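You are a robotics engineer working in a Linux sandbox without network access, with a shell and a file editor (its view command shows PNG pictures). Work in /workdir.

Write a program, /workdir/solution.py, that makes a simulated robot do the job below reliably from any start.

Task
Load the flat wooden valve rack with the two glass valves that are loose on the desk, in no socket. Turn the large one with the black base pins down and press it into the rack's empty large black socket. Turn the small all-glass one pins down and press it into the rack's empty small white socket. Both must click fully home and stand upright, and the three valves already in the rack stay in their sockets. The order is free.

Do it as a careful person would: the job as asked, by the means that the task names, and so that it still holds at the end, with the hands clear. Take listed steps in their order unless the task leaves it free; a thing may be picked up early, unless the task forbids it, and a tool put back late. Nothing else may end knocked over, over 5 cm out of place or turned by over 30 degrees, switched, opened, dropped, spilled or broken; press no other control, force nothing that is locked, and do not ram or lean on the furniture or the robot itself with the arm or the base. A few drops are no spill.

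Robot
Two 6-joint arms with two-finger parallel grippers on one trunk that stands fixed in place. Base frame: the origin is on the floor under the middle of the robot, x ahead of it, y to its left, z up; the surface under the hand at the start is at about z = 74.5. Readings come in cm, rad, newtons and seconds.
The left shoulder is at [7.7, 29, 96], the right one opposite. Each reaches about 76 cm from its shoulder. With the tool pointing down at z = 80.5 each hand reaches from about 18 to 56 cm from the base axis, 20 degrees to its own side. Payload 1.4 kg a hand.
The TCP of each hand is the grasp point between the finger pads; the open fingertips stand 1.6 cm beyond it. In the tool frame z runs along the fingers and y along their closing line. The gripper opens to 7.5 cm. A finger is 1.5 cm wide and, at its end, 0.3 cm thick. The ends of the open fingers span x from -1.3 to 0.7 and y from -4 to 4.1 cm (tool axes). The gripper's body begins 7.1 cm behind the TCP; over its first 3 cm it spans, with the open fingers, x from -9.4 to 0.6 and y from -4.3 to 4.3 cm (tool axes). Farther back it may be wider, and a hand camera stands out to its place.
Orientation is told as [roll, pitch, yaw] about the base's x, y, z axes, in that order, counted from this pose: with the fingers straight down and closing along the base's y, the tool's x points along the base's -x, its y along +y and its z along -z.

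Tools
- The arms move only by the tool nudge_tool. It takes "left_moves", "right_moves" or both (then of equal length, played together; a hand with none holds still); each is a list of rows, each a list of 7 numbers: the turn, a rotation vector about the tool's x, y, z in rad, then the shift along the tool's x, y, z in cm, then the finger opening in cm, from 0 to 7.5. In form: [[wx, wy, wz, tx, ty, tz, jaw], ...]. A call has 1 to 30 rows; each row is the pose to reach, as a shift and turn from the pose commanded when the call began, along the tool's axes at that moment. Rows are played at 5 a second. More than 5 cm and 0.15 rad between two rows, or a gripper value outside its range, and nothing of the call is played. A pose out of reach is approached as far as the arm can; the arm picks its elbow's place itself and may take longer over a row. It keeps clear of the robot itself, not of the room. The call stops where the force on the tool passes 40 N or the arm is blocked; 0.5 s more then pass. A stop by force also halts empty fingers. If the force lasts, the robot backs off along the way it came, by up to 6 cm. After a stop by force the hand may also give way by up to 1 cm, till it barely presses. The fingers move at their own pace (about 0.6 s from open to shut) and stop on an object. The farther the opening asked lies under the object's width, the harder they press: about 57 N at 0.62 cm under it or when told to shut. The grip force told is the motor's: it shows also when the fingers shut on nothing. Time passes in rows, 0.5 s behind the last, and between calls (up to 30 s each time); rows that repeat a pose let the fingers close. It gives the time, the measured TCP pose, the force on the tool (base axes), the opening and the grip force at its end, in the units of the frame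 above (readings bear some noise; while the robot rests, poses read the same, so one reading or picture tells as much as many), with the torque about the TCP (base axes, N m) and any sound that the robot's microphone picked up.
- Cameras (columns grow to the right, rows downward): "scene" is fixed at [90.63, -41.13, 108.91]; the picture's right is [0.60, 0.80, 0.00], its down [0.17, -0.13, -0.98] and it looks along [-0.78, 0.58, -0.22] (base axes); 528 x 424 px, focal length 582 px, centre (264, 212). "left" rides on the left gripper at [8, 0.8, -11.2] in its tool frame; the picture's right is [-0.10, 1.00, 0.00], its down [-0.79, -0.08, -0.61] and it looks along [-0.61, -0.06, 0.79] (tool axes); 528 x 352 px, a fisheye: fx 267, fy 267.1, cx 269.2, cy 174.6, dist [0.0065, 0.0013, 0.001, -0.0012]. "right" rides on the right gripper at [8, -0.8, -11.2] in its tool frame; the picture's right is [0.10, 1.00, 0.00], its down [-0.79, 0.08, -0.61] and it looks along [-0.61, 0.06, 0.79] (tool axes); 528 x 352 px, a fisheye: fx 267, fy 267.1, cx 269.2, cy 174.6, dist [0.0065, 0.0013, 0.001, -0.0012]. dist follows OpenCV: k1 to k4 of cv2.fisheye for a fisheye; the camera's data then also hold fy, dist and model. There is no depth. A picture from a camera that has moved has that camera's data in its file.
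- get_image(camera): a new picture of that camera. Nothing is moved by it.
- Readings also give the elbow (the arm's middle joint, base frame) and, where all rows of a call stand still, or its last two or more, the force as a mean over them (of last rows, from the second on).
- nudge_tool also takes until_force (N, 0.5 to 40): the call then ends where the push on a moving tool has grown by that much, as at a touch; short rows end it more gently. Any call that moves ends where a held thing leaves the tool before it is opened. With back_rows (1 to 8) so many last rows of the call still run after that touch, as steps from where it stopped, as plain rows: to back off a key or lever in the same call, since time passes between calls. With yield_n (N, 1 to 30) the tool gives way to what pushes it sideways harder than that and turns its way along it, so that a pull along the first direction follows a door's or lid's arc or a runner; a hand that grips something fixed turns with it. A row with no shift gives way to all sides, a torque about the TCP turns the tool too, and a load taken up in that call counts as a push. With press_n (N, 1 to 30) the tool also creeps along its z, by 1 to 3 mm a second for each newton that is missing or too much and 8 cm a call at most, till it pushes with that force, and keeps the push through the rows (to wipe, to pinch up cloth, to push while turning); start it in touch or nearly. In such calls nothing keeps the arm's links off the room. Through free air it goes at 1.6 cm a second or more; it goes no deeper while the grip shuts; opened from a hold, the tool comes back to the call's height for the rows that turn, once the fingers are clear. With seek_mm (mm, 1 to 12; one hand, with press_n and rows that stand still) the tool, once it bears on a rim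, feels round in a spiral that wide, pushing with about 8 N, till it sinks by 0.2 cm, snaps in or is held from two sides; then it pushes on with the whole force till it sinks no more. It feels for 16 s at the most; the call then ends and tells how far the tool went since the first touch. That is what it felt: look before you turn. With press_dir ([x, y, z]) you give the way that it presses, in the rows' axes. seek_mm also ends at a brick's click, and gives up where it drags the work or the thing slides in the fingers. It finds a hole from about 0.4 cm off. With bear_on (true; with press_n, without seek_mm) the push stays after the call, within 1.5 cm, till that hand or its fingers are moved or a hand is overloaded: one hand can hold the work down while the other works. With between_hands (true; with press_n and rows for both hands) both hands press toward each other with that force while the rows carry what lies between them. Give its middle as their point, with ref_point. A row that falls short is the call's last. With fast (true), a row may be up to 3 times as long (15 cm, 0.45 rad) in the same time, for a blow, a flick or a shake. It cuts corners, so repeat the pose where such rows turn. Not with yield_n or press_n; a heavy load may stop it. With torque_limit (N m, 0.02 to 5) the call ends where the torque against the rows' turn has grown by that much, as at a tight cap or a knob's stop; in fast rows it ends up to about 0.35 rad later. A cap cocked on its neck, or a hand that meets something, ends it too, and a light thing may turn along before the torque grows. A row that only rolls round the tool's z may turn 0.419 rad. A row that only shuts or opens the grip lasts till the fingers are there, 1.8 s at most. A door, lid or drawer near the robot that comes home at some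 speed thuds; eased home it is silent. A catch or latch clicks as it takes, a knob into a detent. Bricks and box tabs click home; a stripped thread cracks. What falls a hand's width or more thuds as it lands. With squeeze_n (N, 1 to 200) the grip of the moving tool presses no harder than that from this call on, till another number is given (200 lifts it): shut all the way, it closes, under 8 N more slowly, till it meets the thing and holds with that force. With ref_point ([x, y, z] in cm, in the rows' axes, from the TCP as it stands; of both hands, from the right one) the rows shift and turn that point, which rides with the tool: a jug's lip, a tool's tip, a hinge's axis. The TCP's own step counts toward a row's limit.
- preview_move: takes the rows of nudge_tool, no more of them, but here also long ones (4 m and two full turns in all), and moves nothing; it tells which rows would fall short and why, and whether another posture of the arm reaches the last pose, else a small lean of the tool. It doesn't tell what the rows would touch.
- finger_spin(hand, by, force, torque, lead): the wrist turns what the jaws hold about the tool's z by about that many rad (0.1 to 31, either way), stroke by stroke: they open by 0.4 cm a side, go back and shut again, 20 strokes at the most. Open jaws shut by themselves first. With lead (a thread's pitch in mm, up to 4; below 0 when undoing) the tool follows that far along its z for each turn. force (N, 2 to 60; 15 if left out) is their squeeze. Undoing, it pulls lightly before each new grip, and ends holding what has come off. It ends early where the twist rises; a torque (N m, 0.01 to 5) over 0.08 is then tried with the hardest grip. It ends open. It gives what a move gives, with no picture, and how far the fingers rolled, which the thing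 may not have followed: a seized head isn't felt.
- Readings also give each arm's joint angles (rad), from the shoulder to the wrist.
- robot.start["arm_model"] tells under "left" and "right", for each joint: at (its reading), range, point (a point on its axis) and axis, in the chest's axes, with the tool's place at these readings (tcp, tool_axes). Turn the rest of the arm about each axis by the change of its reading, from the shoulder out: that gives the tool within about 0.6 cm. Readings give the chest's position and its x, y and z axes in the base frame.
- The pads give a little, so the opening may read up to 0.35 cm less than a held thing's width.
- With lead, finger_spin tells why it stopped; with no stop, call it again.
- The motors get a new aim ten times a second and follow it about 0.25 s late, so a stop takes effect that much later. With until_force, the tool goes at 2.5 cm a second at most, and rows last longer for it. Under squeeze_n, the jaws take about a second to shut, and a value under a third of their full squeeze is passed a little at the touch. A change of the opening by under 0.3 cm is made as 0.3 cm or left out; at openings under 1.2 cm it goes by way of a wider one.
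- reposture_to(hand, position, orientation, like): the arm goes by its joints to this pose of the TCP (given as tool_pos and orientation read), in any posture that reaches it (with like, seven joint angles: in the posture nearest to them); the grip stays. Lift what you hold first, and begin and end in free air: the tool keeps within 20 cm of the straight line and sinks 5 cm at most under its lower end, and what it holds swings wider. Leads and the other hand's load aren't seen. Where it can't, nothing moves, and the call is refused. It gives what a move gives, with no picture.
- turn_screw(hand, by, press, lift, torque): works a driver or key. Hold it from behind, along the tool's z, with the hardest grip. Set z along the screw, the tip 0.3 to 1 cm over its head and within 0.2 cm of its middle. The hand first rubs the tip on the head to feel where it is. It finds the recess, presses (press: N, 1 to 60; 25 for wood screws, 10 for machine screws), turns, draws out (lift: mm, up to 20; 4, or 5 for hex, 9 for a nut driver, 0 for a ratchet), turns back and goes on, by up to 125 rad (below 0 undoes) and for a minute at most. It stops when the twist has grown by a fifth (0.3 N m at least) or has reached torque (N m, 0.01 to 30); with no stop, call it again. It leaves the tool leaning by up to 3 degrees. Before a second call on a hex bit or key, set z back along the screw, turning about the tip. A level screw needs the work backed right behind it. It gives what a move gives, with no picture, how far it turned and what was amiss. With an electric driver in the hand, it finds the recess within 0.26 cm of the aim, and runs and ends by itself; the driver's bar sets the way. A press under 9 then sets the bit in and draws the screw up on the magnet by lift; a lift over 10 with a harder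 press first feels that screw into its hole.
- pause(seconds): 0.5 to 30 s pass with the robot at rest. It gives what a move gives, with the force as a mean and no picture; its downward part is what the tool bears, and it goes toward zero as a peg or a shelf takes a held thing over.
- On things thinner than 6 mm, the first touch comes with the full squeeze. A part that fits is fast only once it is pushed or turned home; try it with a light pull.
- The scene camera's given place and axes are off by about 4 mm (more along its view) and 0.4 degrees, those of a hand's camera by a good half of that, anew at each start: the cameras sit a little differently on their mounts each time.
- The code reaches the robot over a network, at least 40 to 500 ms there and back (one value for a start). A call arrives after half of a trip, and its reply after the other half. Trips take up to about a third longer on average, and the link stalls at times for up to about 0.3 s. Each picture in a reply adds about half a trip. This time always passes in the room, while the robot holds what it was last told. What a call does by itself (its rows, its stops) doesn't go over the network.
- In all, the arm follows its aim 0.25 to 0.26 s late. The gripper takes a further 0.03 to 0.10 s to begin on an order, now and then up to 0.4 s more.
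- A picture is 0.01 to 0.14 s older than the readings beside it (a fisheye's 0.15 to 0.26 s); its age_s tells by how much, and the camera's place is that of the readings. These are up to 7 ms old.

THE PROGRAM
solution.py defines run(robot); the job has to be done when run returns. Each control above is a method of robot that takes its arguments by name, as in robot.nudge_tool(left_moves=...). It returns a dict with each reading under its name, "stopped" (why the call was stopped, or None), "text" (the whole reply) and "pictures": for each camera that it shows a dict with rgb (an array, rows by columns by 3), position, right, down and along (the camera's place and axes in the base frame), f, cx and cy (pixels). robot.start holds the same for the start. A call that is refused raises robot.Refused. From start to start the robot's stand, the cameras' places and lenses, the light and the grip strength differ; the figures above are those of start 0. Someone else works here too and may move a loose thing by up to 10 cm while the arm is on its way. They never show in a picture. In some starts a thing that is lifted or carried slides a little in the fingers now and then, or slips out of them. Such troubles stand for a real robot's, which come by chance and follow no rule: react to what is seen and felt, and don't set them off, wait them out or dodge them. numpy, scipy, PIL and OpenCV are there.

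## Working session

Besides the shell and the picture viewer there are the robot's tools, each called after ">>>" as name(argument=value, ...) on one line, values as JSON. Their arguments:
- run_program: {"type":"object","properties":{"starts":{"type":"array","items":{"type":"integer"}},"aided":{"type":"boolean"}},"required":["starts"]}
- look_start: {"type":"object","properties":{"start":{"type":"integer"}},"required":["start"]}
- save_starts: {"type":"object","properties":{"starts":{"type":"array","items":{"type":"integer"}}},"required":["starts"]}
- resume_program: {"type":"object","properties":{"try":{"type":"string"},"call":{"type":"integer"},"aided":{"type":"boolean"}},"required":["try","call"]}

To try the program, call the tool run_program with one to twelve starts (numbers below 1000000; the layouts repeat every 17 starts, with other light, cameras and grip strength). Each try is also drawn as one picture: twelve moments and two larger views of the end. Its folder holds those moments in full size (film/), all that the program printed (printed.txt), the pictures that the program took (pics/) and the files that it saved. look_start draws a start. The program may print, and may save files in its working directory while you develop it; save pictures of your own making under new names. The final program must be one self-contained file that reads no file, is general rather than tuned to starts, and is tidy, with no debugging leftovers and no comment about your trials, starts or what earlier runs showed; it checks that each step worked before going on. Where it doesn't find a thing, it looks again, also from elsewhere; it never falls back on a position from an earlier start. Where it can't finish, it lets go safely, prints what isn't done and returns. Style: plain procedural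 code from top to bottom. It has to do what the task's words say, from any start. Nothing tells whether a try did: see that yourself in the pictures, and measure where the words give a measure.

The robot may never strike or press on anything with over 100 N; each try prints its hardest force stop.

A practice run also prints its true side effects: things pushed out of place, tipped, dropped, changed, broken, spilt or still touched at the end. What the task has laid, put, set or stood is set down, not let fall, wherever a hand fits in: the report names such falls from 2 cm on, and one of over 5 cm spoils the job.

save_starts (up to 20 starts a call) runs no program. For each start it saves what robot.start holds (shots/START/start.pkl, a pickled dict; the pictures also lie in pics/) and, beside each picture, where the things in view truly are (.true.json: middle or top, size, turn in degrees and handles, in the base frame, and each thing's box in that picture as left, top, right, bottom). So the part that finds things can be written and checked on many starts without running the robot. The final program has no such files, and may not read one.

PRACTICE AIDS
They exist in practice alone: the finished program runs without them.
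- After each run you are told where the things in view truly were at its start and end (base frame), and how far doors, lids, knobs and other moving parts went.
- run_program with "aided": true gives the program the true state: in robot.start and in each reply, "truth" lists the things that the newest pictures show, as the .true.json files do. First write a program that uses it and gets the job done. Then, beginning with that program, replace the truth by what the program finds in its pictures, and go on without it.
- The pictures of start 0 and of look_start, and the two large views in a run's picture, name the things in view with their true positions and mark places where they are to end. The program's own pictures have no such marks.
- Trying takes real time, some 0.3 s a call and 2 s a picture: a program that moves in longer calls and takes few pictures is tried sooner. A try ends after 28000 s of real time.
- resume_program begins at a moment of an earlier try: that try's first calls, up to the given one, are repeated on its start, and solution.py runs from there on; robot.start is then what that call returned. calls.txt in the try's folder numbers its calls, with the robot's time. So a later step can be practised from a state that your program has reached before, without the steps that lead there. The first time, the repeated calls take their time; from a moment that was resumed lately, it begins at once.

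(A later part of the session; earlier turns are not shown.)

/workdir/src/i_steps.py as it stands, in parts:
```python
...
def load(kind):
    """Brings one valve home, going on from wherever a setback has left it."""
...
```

>>> run_program(starts=[100,101,102,103,104,105])

```text
start 100: the program ran to its end; ended at 317 s after 148 calls; force stops 0; side effects: none; picture: runs/039_start100/film.png
truly, at the start (base frame, cm): right octal rack socket middle [53.0, 10.0, 77.5], turned -90.0 degrees; right noval rack socket middle [53.5, -1.0, 77.1], turned -90.0 degrees; driver valve middle [38.0, -7.0, 77.3], turned -90.0 degrees; power valve middle [38.0, 7.0, 79.2], turned -90.0 degrees; glass fuse middle [48.7, 6.0, 77.9], turned -90.0 degrees; spare preamp valve middle [53.5, 4.5, 79.8], turned -90.0 degrees; paint brush middle [52.0, 49.0, 75.3], turned -82.0 degrees; valve rack middle [51.5, 10.0, 75.6], turned -90.0 degrees; spare rectifier valve middle [53.0, 16.0, 81.5], turned -90.0 degrees; lid middle [62.5, 41.0, 85.3], turned -80.0 degrees; spare power valve middle [53.0, 22.0, 81.7], turned -90.0 degrees; glass beaker middle [58.0, 30.5, 80.0], turned -90.0 degrees; alcohol bottle middle [62.5, 41.0, 80.1], turned -80.0 degrees; dummy load middle [55.7, -29.0, 78.1], turned -90.0 degrees; test button middle [66.7, 0.5, 82.2], slid to -0.0 (shut 0.0, open 0.2); speaker plug middle [47.8, -37.0, 75.2], turned -177.0 degrees
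truly, at the end (base frame, cm): right octal rack socket middle [53.0, 10.0, 77.5], turned -90.0 degrees; right noval rack socket middle [53.5, -1.0, 77.1], turned -90.0 degrees; spare power valve middle [53.0, 22.0, 81.7], turned -90.0 degrees; speaker plug middle [47.8, -37.0, 75.2], turned -177.0 degrees; spare rectifier valve middle [53.0, 16.0, 81.5], turned -90.0 degrees; glass beaker middle [58.0, 30.5, 80.0], turned -90.0 degrees; lid middle [62.5, 41.0, 85.3], turned -80.0 degrees; paint brush middle [52.0, 49.0, 75.3], turned -82.0 degrees; dummy load middle [55.7, -29.0, 78.1], turned -90.0 degrees; power valve middle [53.0, 10.0, 81.7], turned 67.0 degrees; alcohol bottle middle [62.5, 41.0, 80.1], turned -80.0 degrees; speaker lead middle [52.4, -51.5, 74.8]; glass fuse middle [48.7, 6.0, 77.9], turned -90.0 degrees; valve rack middle [51.5, 10.0, 75.6], turned -90.0 degrees; valve tester switch middle [66.4, 20.0, 82.3], turned to -12.0 degrees (shut -12.0, open 12.0); spare preamp valve middle [53.5, 4.5, 79.8], turned -90.0 degrees
truly, parts that move: test button slides from 0 (shut) to 2 (open) mm: -0 at the start, -0 to -0 on the way, -0 at the end; valve type knob turns from -50 (shut) to 100 (open) degrees: -0 at the start, -0 to -0 on the way, -0 at the end; valve tester switch turns from -12 (shut) to 12 (open) degrees: -12 at the start, -12 to -12 on the way, -12 at the end; bench outlet switch turns from -12 (shut) to 12 (open) degrees: -12 at the start, -12 to -12 on the way, -12 at the end
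The large valve clicked home and stands 1 degrees off upright.
The small valve clicked home and stands 1 degrees off upright.

start 101: the program ran to its end; ended at 375 s after 153 calls; force stops 0; side effects: none; picture: runs/039_start101/film.png
truly, at the start (base frame, cm): right octal rack socket middle [53.0, 10.0, 77.5], turned -90.0 degrees; right noval rack socket middle [53.5, -1.0, 77.1], turned -90.0 degrees; power valve middle [38.0, 7.0, 79.2], turned -90.0 degrees; driver valve middle [38.0, -7.0, 77.3], turned -90.0 degrees; spare rectifier valve middle [53.0, 16.0, 81.5], turned -90.0 degrees; glass fuse middle [48.7, 6.0, 77.9], turned -90.0 degrees; spare power valve middle [53.0, 22.0, 81.7], turned -90.0 degrees; blackened fuse middle [48.7, 1.5, 77.9], turned -90.0 degrees; spare preamp valve middle [53.5, 4.5, 79.8], turned -90.0 degrees; valve rack middle [51.5, 10.0, 75.6], turned -90.0 degrees; dummy load middle [55.7, -29.0, 78.1], turned -90.0 degrees; glass beaker middle [58.0, 30.5, 80.0], turned -90.0 degrees; speaker plug middle [47.8, -37.0, 75.2], turned -177.0 degrees; valve type knob middle [66.1, 12.0, 82.9], turned to -0.0 degrees (shut -50.0, open 100.0); amplifier plug middle [65.5, -17.8, 79.3], turned -90.0 degrees; bench outlet switch middle [65.9, -10.0, 78.4], turned to -12.0 degrees (shut -12.0, open 12.0)
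truly, at the end (base frame, cm): right octal rack socket middle [53.0, 10.0, 77.5], turned -90.0 degrees; right noval rack socket middle [53.5, -1.0, 77.1], turned -90.0 degrees; speaker plug middle [47.8, -37.0, 75.2], turned -177.0 degrees; spare power valve middle [53.0, 22.0, 81.7], turned -90.0 degrees; dummy load middle [55.7, -29.0, 78.1], turned -90.0 degrees; spare rectifier valve middle [53.0, 16.0, 81.5], turned -90.0 degrees; glass beaker middle [58.0, 30.5, 80.0], turned -90.0 degrees; paint brush middle [52.0, 49.0, 75.3], turned -82.0 degrees; lid middle [62.5, 41.0, 85.3], turned -80.0 degrees; speaker lead middle [52.4, -51.5, 74.8]; power valve middle [53.0, 10.0, 81.7], turned 71.0 degrees; alcohol bottle middle [62.5, 41.0, 80.1], turned -80.0 degrees; valve rack middle [51.5, 10.0, 75.6], turned -90.0 degrees; glass fuse middle [48.7, 6.0, 77.9], turned -90.0 degrees; amplifier cord middle [61.1, -52.8, 76.8]; valve tester switch middle [66.4, 20.0, 82.3], turned to -12.0 degrees (shut -12.0, open 12.0)
truly, parts that move: valve type knob turns from -50 (shut) to 100 (open) degrees: -0 at the start, -0 to -0 on the way, -0 at the end; bench outlet switch turns from -12 (shut) to 12 (open) degrees: -12 at the start, -12 to -12 on the way, -12 at the end; test button slides from 0 (shut) to 2 (open) mm: -0 at the start, -0 to -0 on the way, -0 at the end; valve tester switch turns from -12 (shut) to 12 (open) degrees: -12 at the start, -12 to -12 on the way, -12 at the end
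The large valve clicked home and stands 0 degrees off upright.
The small valve clicked home and stands 0 degrees off upright.

start 102: the program ran to its end; ended at 455 s after 202 calls; force stops 0; side effects: none; picture: runs/039_start102/film.png
truly, at the start (base frame, cm): right octal rack socket middle [53.0, 5.0, 77.5], turned -90.0 degrees; right noval rack socket middle [53.5, -6.0, 77.1], turned -90.0 degrees; driver valve middle [38.0, -12.0, 77.3], turned -90.0 degrees; power valve middle [38.0, 2.0, 79.2], turned -90.0 degrees; blackened fuse middle [48.7, -3.5, 77.9], turned -90.0 degrees; spare preamp valve middle [53.5, -0.5, 79.8], turned -90.0 degrees; paint brush middle [52.0, 44.0, 75.3], turned -82.0 degrees; valve rack middle [51.5, 5.0, 75.6], turned -90.0 degrees; spare rectifier valve middle [53.0, 11.0, 81.5], turned -90.0 degrees; dummy load middle [55.7, -34.0, 78.1], turned -90.0 degrees; lid middle [62.5, 36.0, 85.3], turned -80.0 degrees; test button middle [66.7, -4.5, 82.2], slid to -0.0 (shut 0.0, open 0.2); amplifier plug middle [65.5, -22.8, 79.3], turned -90.0 degrees; bench outlet switch middle [65.9, -15.0, 78.4], turned to -12.0 degrees (shut -12.0, open 12.0); spare power valve middle [53.0, 17.0, 81.7], turned -90.0 degrees; speaker plug middle [47.8, -42.0, 75.2], turned -177.0 degrees
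truly, at the end (base frame, cm): right octal rack socket middle [53.0, 5.0, 77.5], turned -90.0 degrees; right noval rack socket middle [53.5, -6.0, 77.1], turned -90.0 degrees; speaker plug middle [47.8, -42.0, 75.2], turned -177.0 degrees; paint brush middle [52.0, 44.0, 75.3], turned -82.0 degrees; dummy load middle [55.7, -34.0, 78.1], turned -90.0 degrees; spare power valve middle [53.0, 17.0, 81.7], turned -90.0 degrees; lid middle [62.5, 36.0, 85.3], turned -80.0 degrees; glass beaker middle [58.0, 25.5, 80.0], turned -90.0 degrees; alcohol bottle middle [62.5, 36.0, 80.1], turned -80.0 degrees; spare rectifier valve middle [53.0, 11.0, 81.5], turned -90.0 degrees; speaker lead middle [52.4, -56.5, 74.8]; power valve middle [53.0, 5.0, 81.7], turned 67.0 degrees; amplifier plug middle [65.5, -22.8, 79.3], turned -90.0 degrees; driver valve middle [53.6, -6.0, 79.8], turned 155.0 degrees; blackened fuse middle [48.7, -3.5, 77.9], turned -90.0 degrees; amplifier cord middle [61.1, -57.8, 76.8]
truly, parts that move: test button slides from 0 (shut) to 2 (open) mm: -0 at the start, -0 to -0 on the way, -0 at the end; bench outlet switch turns from -12 (shut) to 12 (open) degrees: -12 at the start, -12 to -12 on the way, -12 at the end; valve tester switch turns from -12 (shut) to 12 (open) degrees: -12 at the start, -12 to -12 on the way, -12 at the end; valve type knob turns from -50 (shut) to 100 (open) degrees: -0 at the start, -0 to -0 on the way, -0 at the end
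The large valve clicked home and stands 0 degrees off upright.
The small valve clicked home and stands 1 degrees off upright.

start 103: the program ran to its end; ended at 328 s after 154 calls; force stops 0; side effects: none; picture: runs/039_start103/film.png
truly, at the start (base frame, cm): right octal rack socket middle [53.0, 15.0, 77.5], turned -90.0 degrees; right noval rack socket middle [53.5, 4.0, 77.1], turned -90.0 degrees; driver valve middle [38.0, -2.0, 77.3], turned -90.0 degrees; power valve middle [38.0, 12.0, 79.2], turned -90.0 degrees; glass fuse middle [48.7, 11.0, 77.9], turned -90.0 degrees; spare rectifier valve middle [53.0, 21.0, 81.5], turned -90.0 degrees; blackened fuse middle [48.7, 6.5, 77.9], turned -90.0 degrees; spare power valve middle [53.0, 27.0, 81.7], turned -90.0 degrees; spare preamp valve middle [53.5, 9.5, 79.8], turned -90.0 degrees; valve rack middle [51.5, 15.0, 75.6], turned -90.0 degrees; dummy load middle [55.7, -24.0, 78.1], turned -90.0 degrees; speaker plug middle [47.8, -32.0, 75.2], turned -177.0 degrees; glass beaker middle [58.0, 35.5, 80.0], turned -90.0 degrees; valve type knob middle [66.1, 17.0, 82.9], turned to -0.0 degrees (shut -50.0, open 100.0); amplifier plug middle [65.5, -12.8, 79.3], turned -90.0 degrees; bench outlet switch middle [65.9, -5.0, 78.4], turned to -12.0 degrees (shut -12.0, open 12.0)
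truly, at the end (base frame, cm): right octal rack socket middle [53.0, 15.0, 77.5], turned -90.0 degrees; right noval rack socket middle [53.5, 4.0, 77.1], turned -90.0 degrees; speaker plug middle [47.8, -32.0, 75.2], turned -177.0 degrees; spare power valve middle [53.0, 27.0, 81.7], turned -90.0 degrees; spare rectifier valve middle [53.0, 21.0, 81.5], turned -90.0 degrees; dummy load middle [55.7, -24.0, 78.1], turned -90.0 degrees; speaker lead middle [52.4, -46.5, 74.8]; glass beaker middle [58.0, 35.5, 80.0], turned -90.0 degrees; power valve middle [53.0, 15.0, 81.7], turned 58.0 degrees; lid middle [62.5, 46.0, 85.3], turned -80.0 degrees; paint brush middle [52.0, 54.0, 75.3], turned -82.0 degrees; glass fuse middle [48.7, 11.0, 77.9], turned -90.0 degrees; valve rack middle [51.5, 15.0, 75.6], turned -90.0 degrees; amplifier cord middle [61.1, -47.8, 76.8]; alcohol bottle middle [62.5, 46.0, 80.1], turned -80.0 degrees; spare preamp valve middle [53.5, 9.5, 79.8], turned -90.0 degrees
truly, parts that move: valve type knob turns from -50 (shut) to 100 (open) degrees: -0 at the start, -0 to -0 on the way, -0 at the end; bench outlet switch turns from -12 (shut) to 12 (open) degrees: -12 at the start, -12 to -12 on the way, -12 at the end; test button slides from 0 (shut) to 2 (open) mm: -0 at the start, -0 to -0 on the way, -0 at the end; valve tester switch turns from -12 (shut) to 12 (open) degrees: -12 at the start, -12 to -12 on the way, -12 at the end
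The large valve clicked home and stands 1 degrees off upright.
The small valve clicked home and stands 0 degrees off upright.

start 104: the program ran to its end; ended at 397 s after 163 calls; force stops 0; side effects: none; picture: runs/039_start104/film.png
truly, at the start (base frame, cm): right octal rack socket middle [53.0, 10.0, 77.5], turned -90.0 degrees; right noval rack socket middle [53.5, -1.0, 77.1], turned -90.0 degrees; power valve middle [38.0, 7.0, 79.2], turned -90.0 degrees; driver valve middle [38.0, -7.0, 77.3], turned -90.0 degrees; spare rectifier valve middle [53.0, 16.0, 81.5], turned -90.0 degrees; spare power valve middle [53.0, 22.0, 81.7], turned -90.0 degrees; glass fuse middle [48.7, 6.0, 77.9], turned -90.0 degrees; blackened fuse middle [48.7, 1.5, 77.9], turned -90.0 degrees; valve rack middle [51.5, 10.0, 75.6], turned -90.0 degrees; spare preamp valve middle [53.5, 4.5, 79.8], turned -90.0 degrees; glass beaker middle [58.0, 30.5, 80.0], turned -90.0 degrees; valve type knob middle [66.1, 12.0, 82.9], turned to -0.0 degrees (shut -50.0, open 100.0); dummy load middle [55.7, -29.0, 78.1], turned -90.0 degrees; lid middle [62.5, 41.0, 85.3], turned -80.0 degrees; test button middle [66.7, 0.5, 82.2], slid to -0.0 (shut 0.0, open 0.2); speaker plug middle [47.8, -37.0, 75.2], turned -177.0 degrees
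truly, at the end (base frame, cm): right octal rack socket middle [53.0, 10.0, 77.5], turned -90.0 degrees; right noval rack socket middle [53.5, -1.0, 77.1], turned -90.0 degrees; speaker plug middle [47.8, -37.0, 75.2], turned -177.0 degrees; spare power valve middle [53.0, 22.0, 81.7], turned -90.0 degrees; dummy load middle [55.7, -29.0, 78.1], turned -90.0 degrees; spare rectifier valve middle [53.0, 16.0, 81.5], turned -90.0 degrees; glass beaker middle [58.0, 30.5, 80.0], turned -90.0 degrees; paint brush middle [52.0, 49.0, 75.3], turned -82.0 degrees; lid middle [62.5, 41.0, 85.3], turned -80.0 degrees; speaker lead middle [52.4, -51.5, 74.8]; power valve middle [53.0, 10.0, 81.7], turned 86.0 degrees; alcohol bottle middle [62.5, 41.0, 80.1], turned -80.0 degrees; valve rack middle [51.5, 10.0, 75.6], turned -90.0 degrees; glass fuse middle [48.7, 6.0, 77.9], turned -90.0 degrees; amplifier cord middle [61.1, -52.8, 76.8]; valve tester switch middle [66.4, 20.0, 82.3], turned to -12.0 degrees (shut -12.0, open 12.0)
truly, parts that move: valve type knob turns from -50 (shut) to 100 (open) degrees: -0 at the start, -0 to -0 on the way, -0 at the end; test button slides from 0 (shut) to 2 (open) mm: -0 at the start, -0 to -0 on the way, -0 at the end; valve tester switch turns from -12 (shut) to 12 (open) degrees: -12 at the start, -12 to -12 on the way, -12 at the end; bench outlet switch turns from -12 (shut) to 12 (open) degrees: -12 at the start, -12 to -12 on the way, -12 at the end
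The large valve clicked home and stands 0 degrees off upright.
The small valve clicked home and stands 1 degrees off upright.

start 105: the program ran to its end; ended at 379 s after 167 calls; force stops 0; side effects: none; picture: runs/039_start105/film.png
truly, at the start (base frame, cm): right octal rack socket middle [53.0, 5.0, 77.5], turned -90.0 degrees; right noval rack socket middle [53.5, -6.0, 77.1], turned -90.0 degrees; driver valve middle [38.0, -12.0, 77.3], turned -90.0 degrees; power valve middle [38.0, 2.0, 79.2], turned -90.0 degrees; spare rectifier valve middle [53.0, 11.0, 81.5], turned -90.0 degrees; spare power valve middle [53.0, 17.0, 81.7], turned -90.0 degrees; glass fuse middle [48.7, 1.0, 77.9], turned -90.0 degrees; blackened fuse middle [48.7, -3.5, 77.9], turned -90.0 degrees; valve rack middle [51.5, 5.0, 75.6], turned -90.0 degrees; spare preamp valve middle [53.5, -0.5, 79.8], turned -90.0 degrees; dummy load middle [55.7, -34.0, 78.1], turned -90.0 degrees; speaker plug middle [47.8, -42.0, 75.2], turned -177.0 degrees; glass beaker middle [58.0, 25.5, 80.0], turned -90.0 degrees; amplifier plug middle [65.5, -22.8, 79.3], turned -90.0 degrees; bench outlet switch middle [65.9, -15.0, 78.4], turned to -12.0 degrees (shut -12.0, open 12.0); valve type knob middle [66.1, 7.0, 82.9], turned to -0.0 degrees (shut -50.0, open 100.0)
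truly, at the end (base frame, cm): right octal rack socket middle [53.0, 5.0, 77.5], turned -90.0 degrees; right noval rack socket middle [53.5, -6.0, 77.1], turned -90.0 degrees; speaker plug middle [47.8, -42.0, 75.2], turned -177.0 degrees; paint brush middle [52.0, 44.0, 75.3], turned -82.0 degrees; dummy load middle [55.7, -34.0, 78.1], turned -90.0 degrees; spare power valve middle [53.0, 17.0, 81.7], turned -90.0 degrees; lid middle [62.5, 36.0, 85.3], turned -80.0 degrees; glass beaker middle [58.0, 25.5, 80.0], turned -90.0 degrees; spare rectifier valve middle [53.0, 11.0, 81.5], turned -90.0 degrees; alcohol bottle middle [62.5, 36.0, 80.1], turned -80.0 degrees; speaker lead middle [52.4, -56.5, 74.8]; power valve middle [53.0, 5.0, 81.7], turned 73.0 degrees; amplifier plug middle [65.5, -22.8, 79.3], turned -90.0 degrees; driver valve middle [53.6, -6.0, 79.7], turned 127.0 degrees; blackened fuse middle [48.7, -3.5, 77.9], turned -90.0 degrees; valve rack middle [51.5, 5.0, 75.6], turned -90.0 degrees
truly, parts that move: bench outlet switch turns from -12 (shut) to 12 (open) degrees: -12 at the start, -12 to -12 on the way, -12 at the end; valve type knob turns from -50 (shut) to 100 (open) degrees: -0 at the start, -0 to -0 on the way, -0 at the end; valve tester switch turns from -12 (shut) to 12 (open) degrees: -12 at the start, -12 to -12 on the way, -12 at the end; test button slides from 0 (shut) to 2 (open) mm: -0 at the start, -0 to -0 on the way, -0 at the end
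The large valve clicked home and stands 0 degrees off upright.
The small valve clicked home and stands 0 degrees off upright.
```

View /workdir/runs/039_start100/film.png

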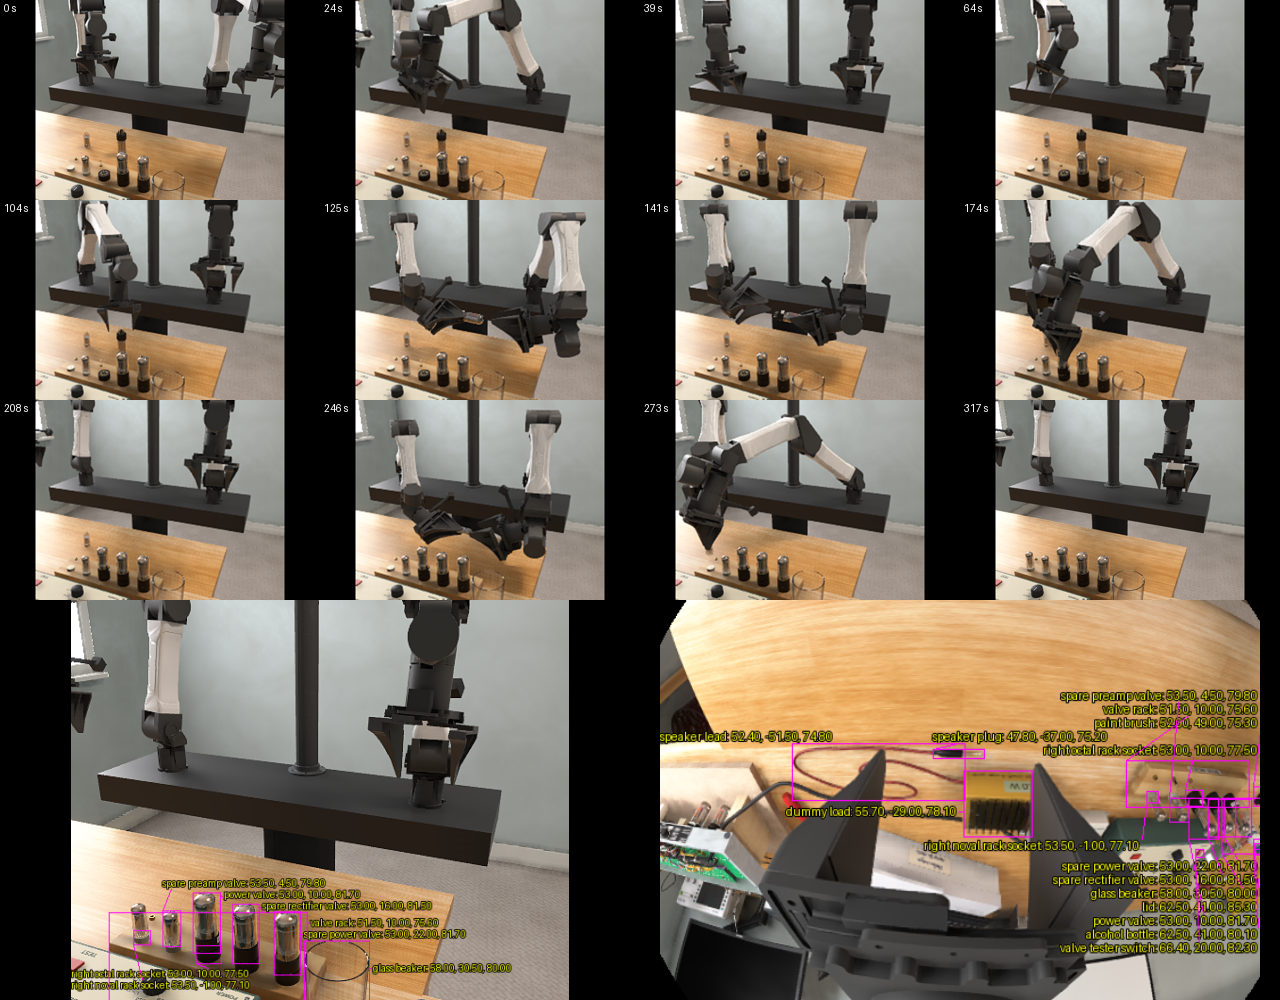

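```bash
cd /workdir; cp solution.py final_v1.py; cat > endm.py <<'E'
import sys,glob
from PIL import Image,ImageDraw
ds=sorted(glob.glob('runs/%s_*'%sys.argv[1]));W,H=640,330
M=Image.new('RGB',(2*W,H*((len(ds)+1)//2)))
for k,d in enumerate(ds):
    f=sorted(glob.glob(d+'/film/*.png'))[-1];im=Image.open(f).convert('RGB');w,h=im.size
    c=im.crop((0,int(h*.66),int(w*.53),h)).resize((W,H),Image.LANCZOS);ImageDraw.Draw(c).text((4,4),d[5:],fill=(255,0,0))
    M.paste(c,(k%2*W,k//2*H))
M.save('v/end.png');print(im.size)
E
python endm.py 039
```

```text
(640, 400)
```

View /workdir/v/end.png

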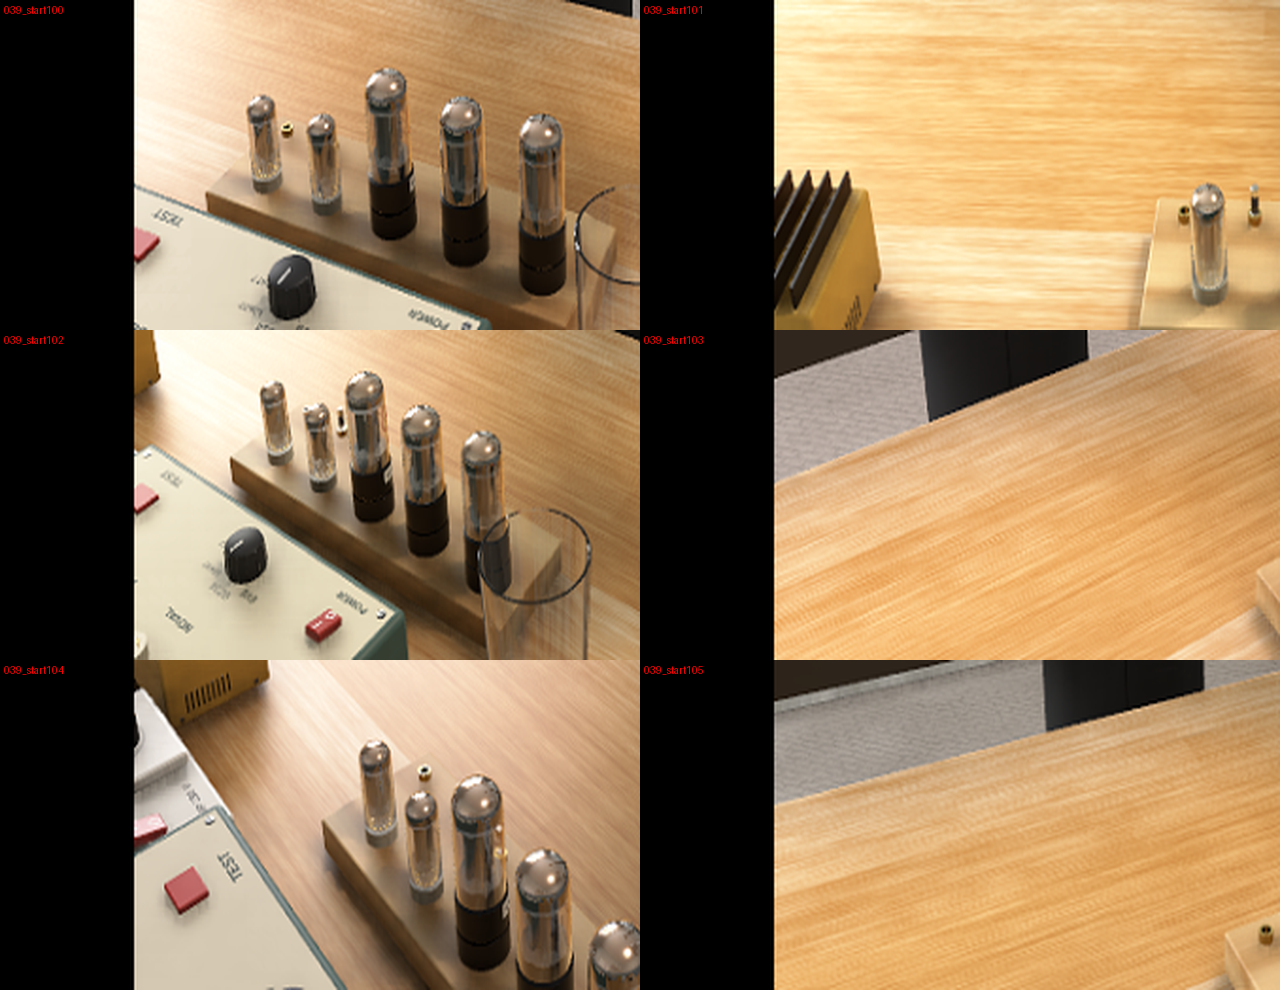

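```bash
cd /workdir; cat runs/039_start103/pics/000_scene.json; cat > endm.py <<'E'
import sys,glob,json,numpy as np
from PIL import Image,ImageDraw
ds=sorted(glob.glob('runs/%s_*'%sys.argv[1]));W,H=480,330
M=Image.new('RGB',(3*W,H*((len(ds)+2)//3)))
for k,d in enumerate(ds):
    f=sorted(glob.glob(d+'/film/*.png'))[-1];im=Image.open(f).convert('RGB');w,h=im.size
    c=json.load(open(d+'/pics/000_scene.json'));X=np.array([c[a] for a in('right','down','along')])@(np.array([53,7,80])-c['position'])
    s=400/424;u=(c['cx']+c['f']*X[0]/X[2])*s+(640-528*s)/2;v=(c['cy']+c['f']*X[1]/X[2])*s;r=c['f']*s*20/X[2]
    c=im.crop((int(u-r),int(v-r*H/W),int(u+r),int(v+r*H/W))).resize((W,H),Image.LANCZOS);ImageDraw.Draw(c).text((4,4),d[5:],fill=(255,0,0))
    M.paste(c,(k%3*W,k//3*H))
M.save('v/end.png')
E
python endm.py 039
```

```text
{"position": [91.45, -29.14, 121.39], "right": [0.5387, 0.8425, 0.0], "down": [0.3284, -0.21, -0.9209], "along": [-0.7759, 0.496, -0.3898], "f": 582.5, "cx": 264.0, "cy": 212.0, "age_s": 0.036}
```

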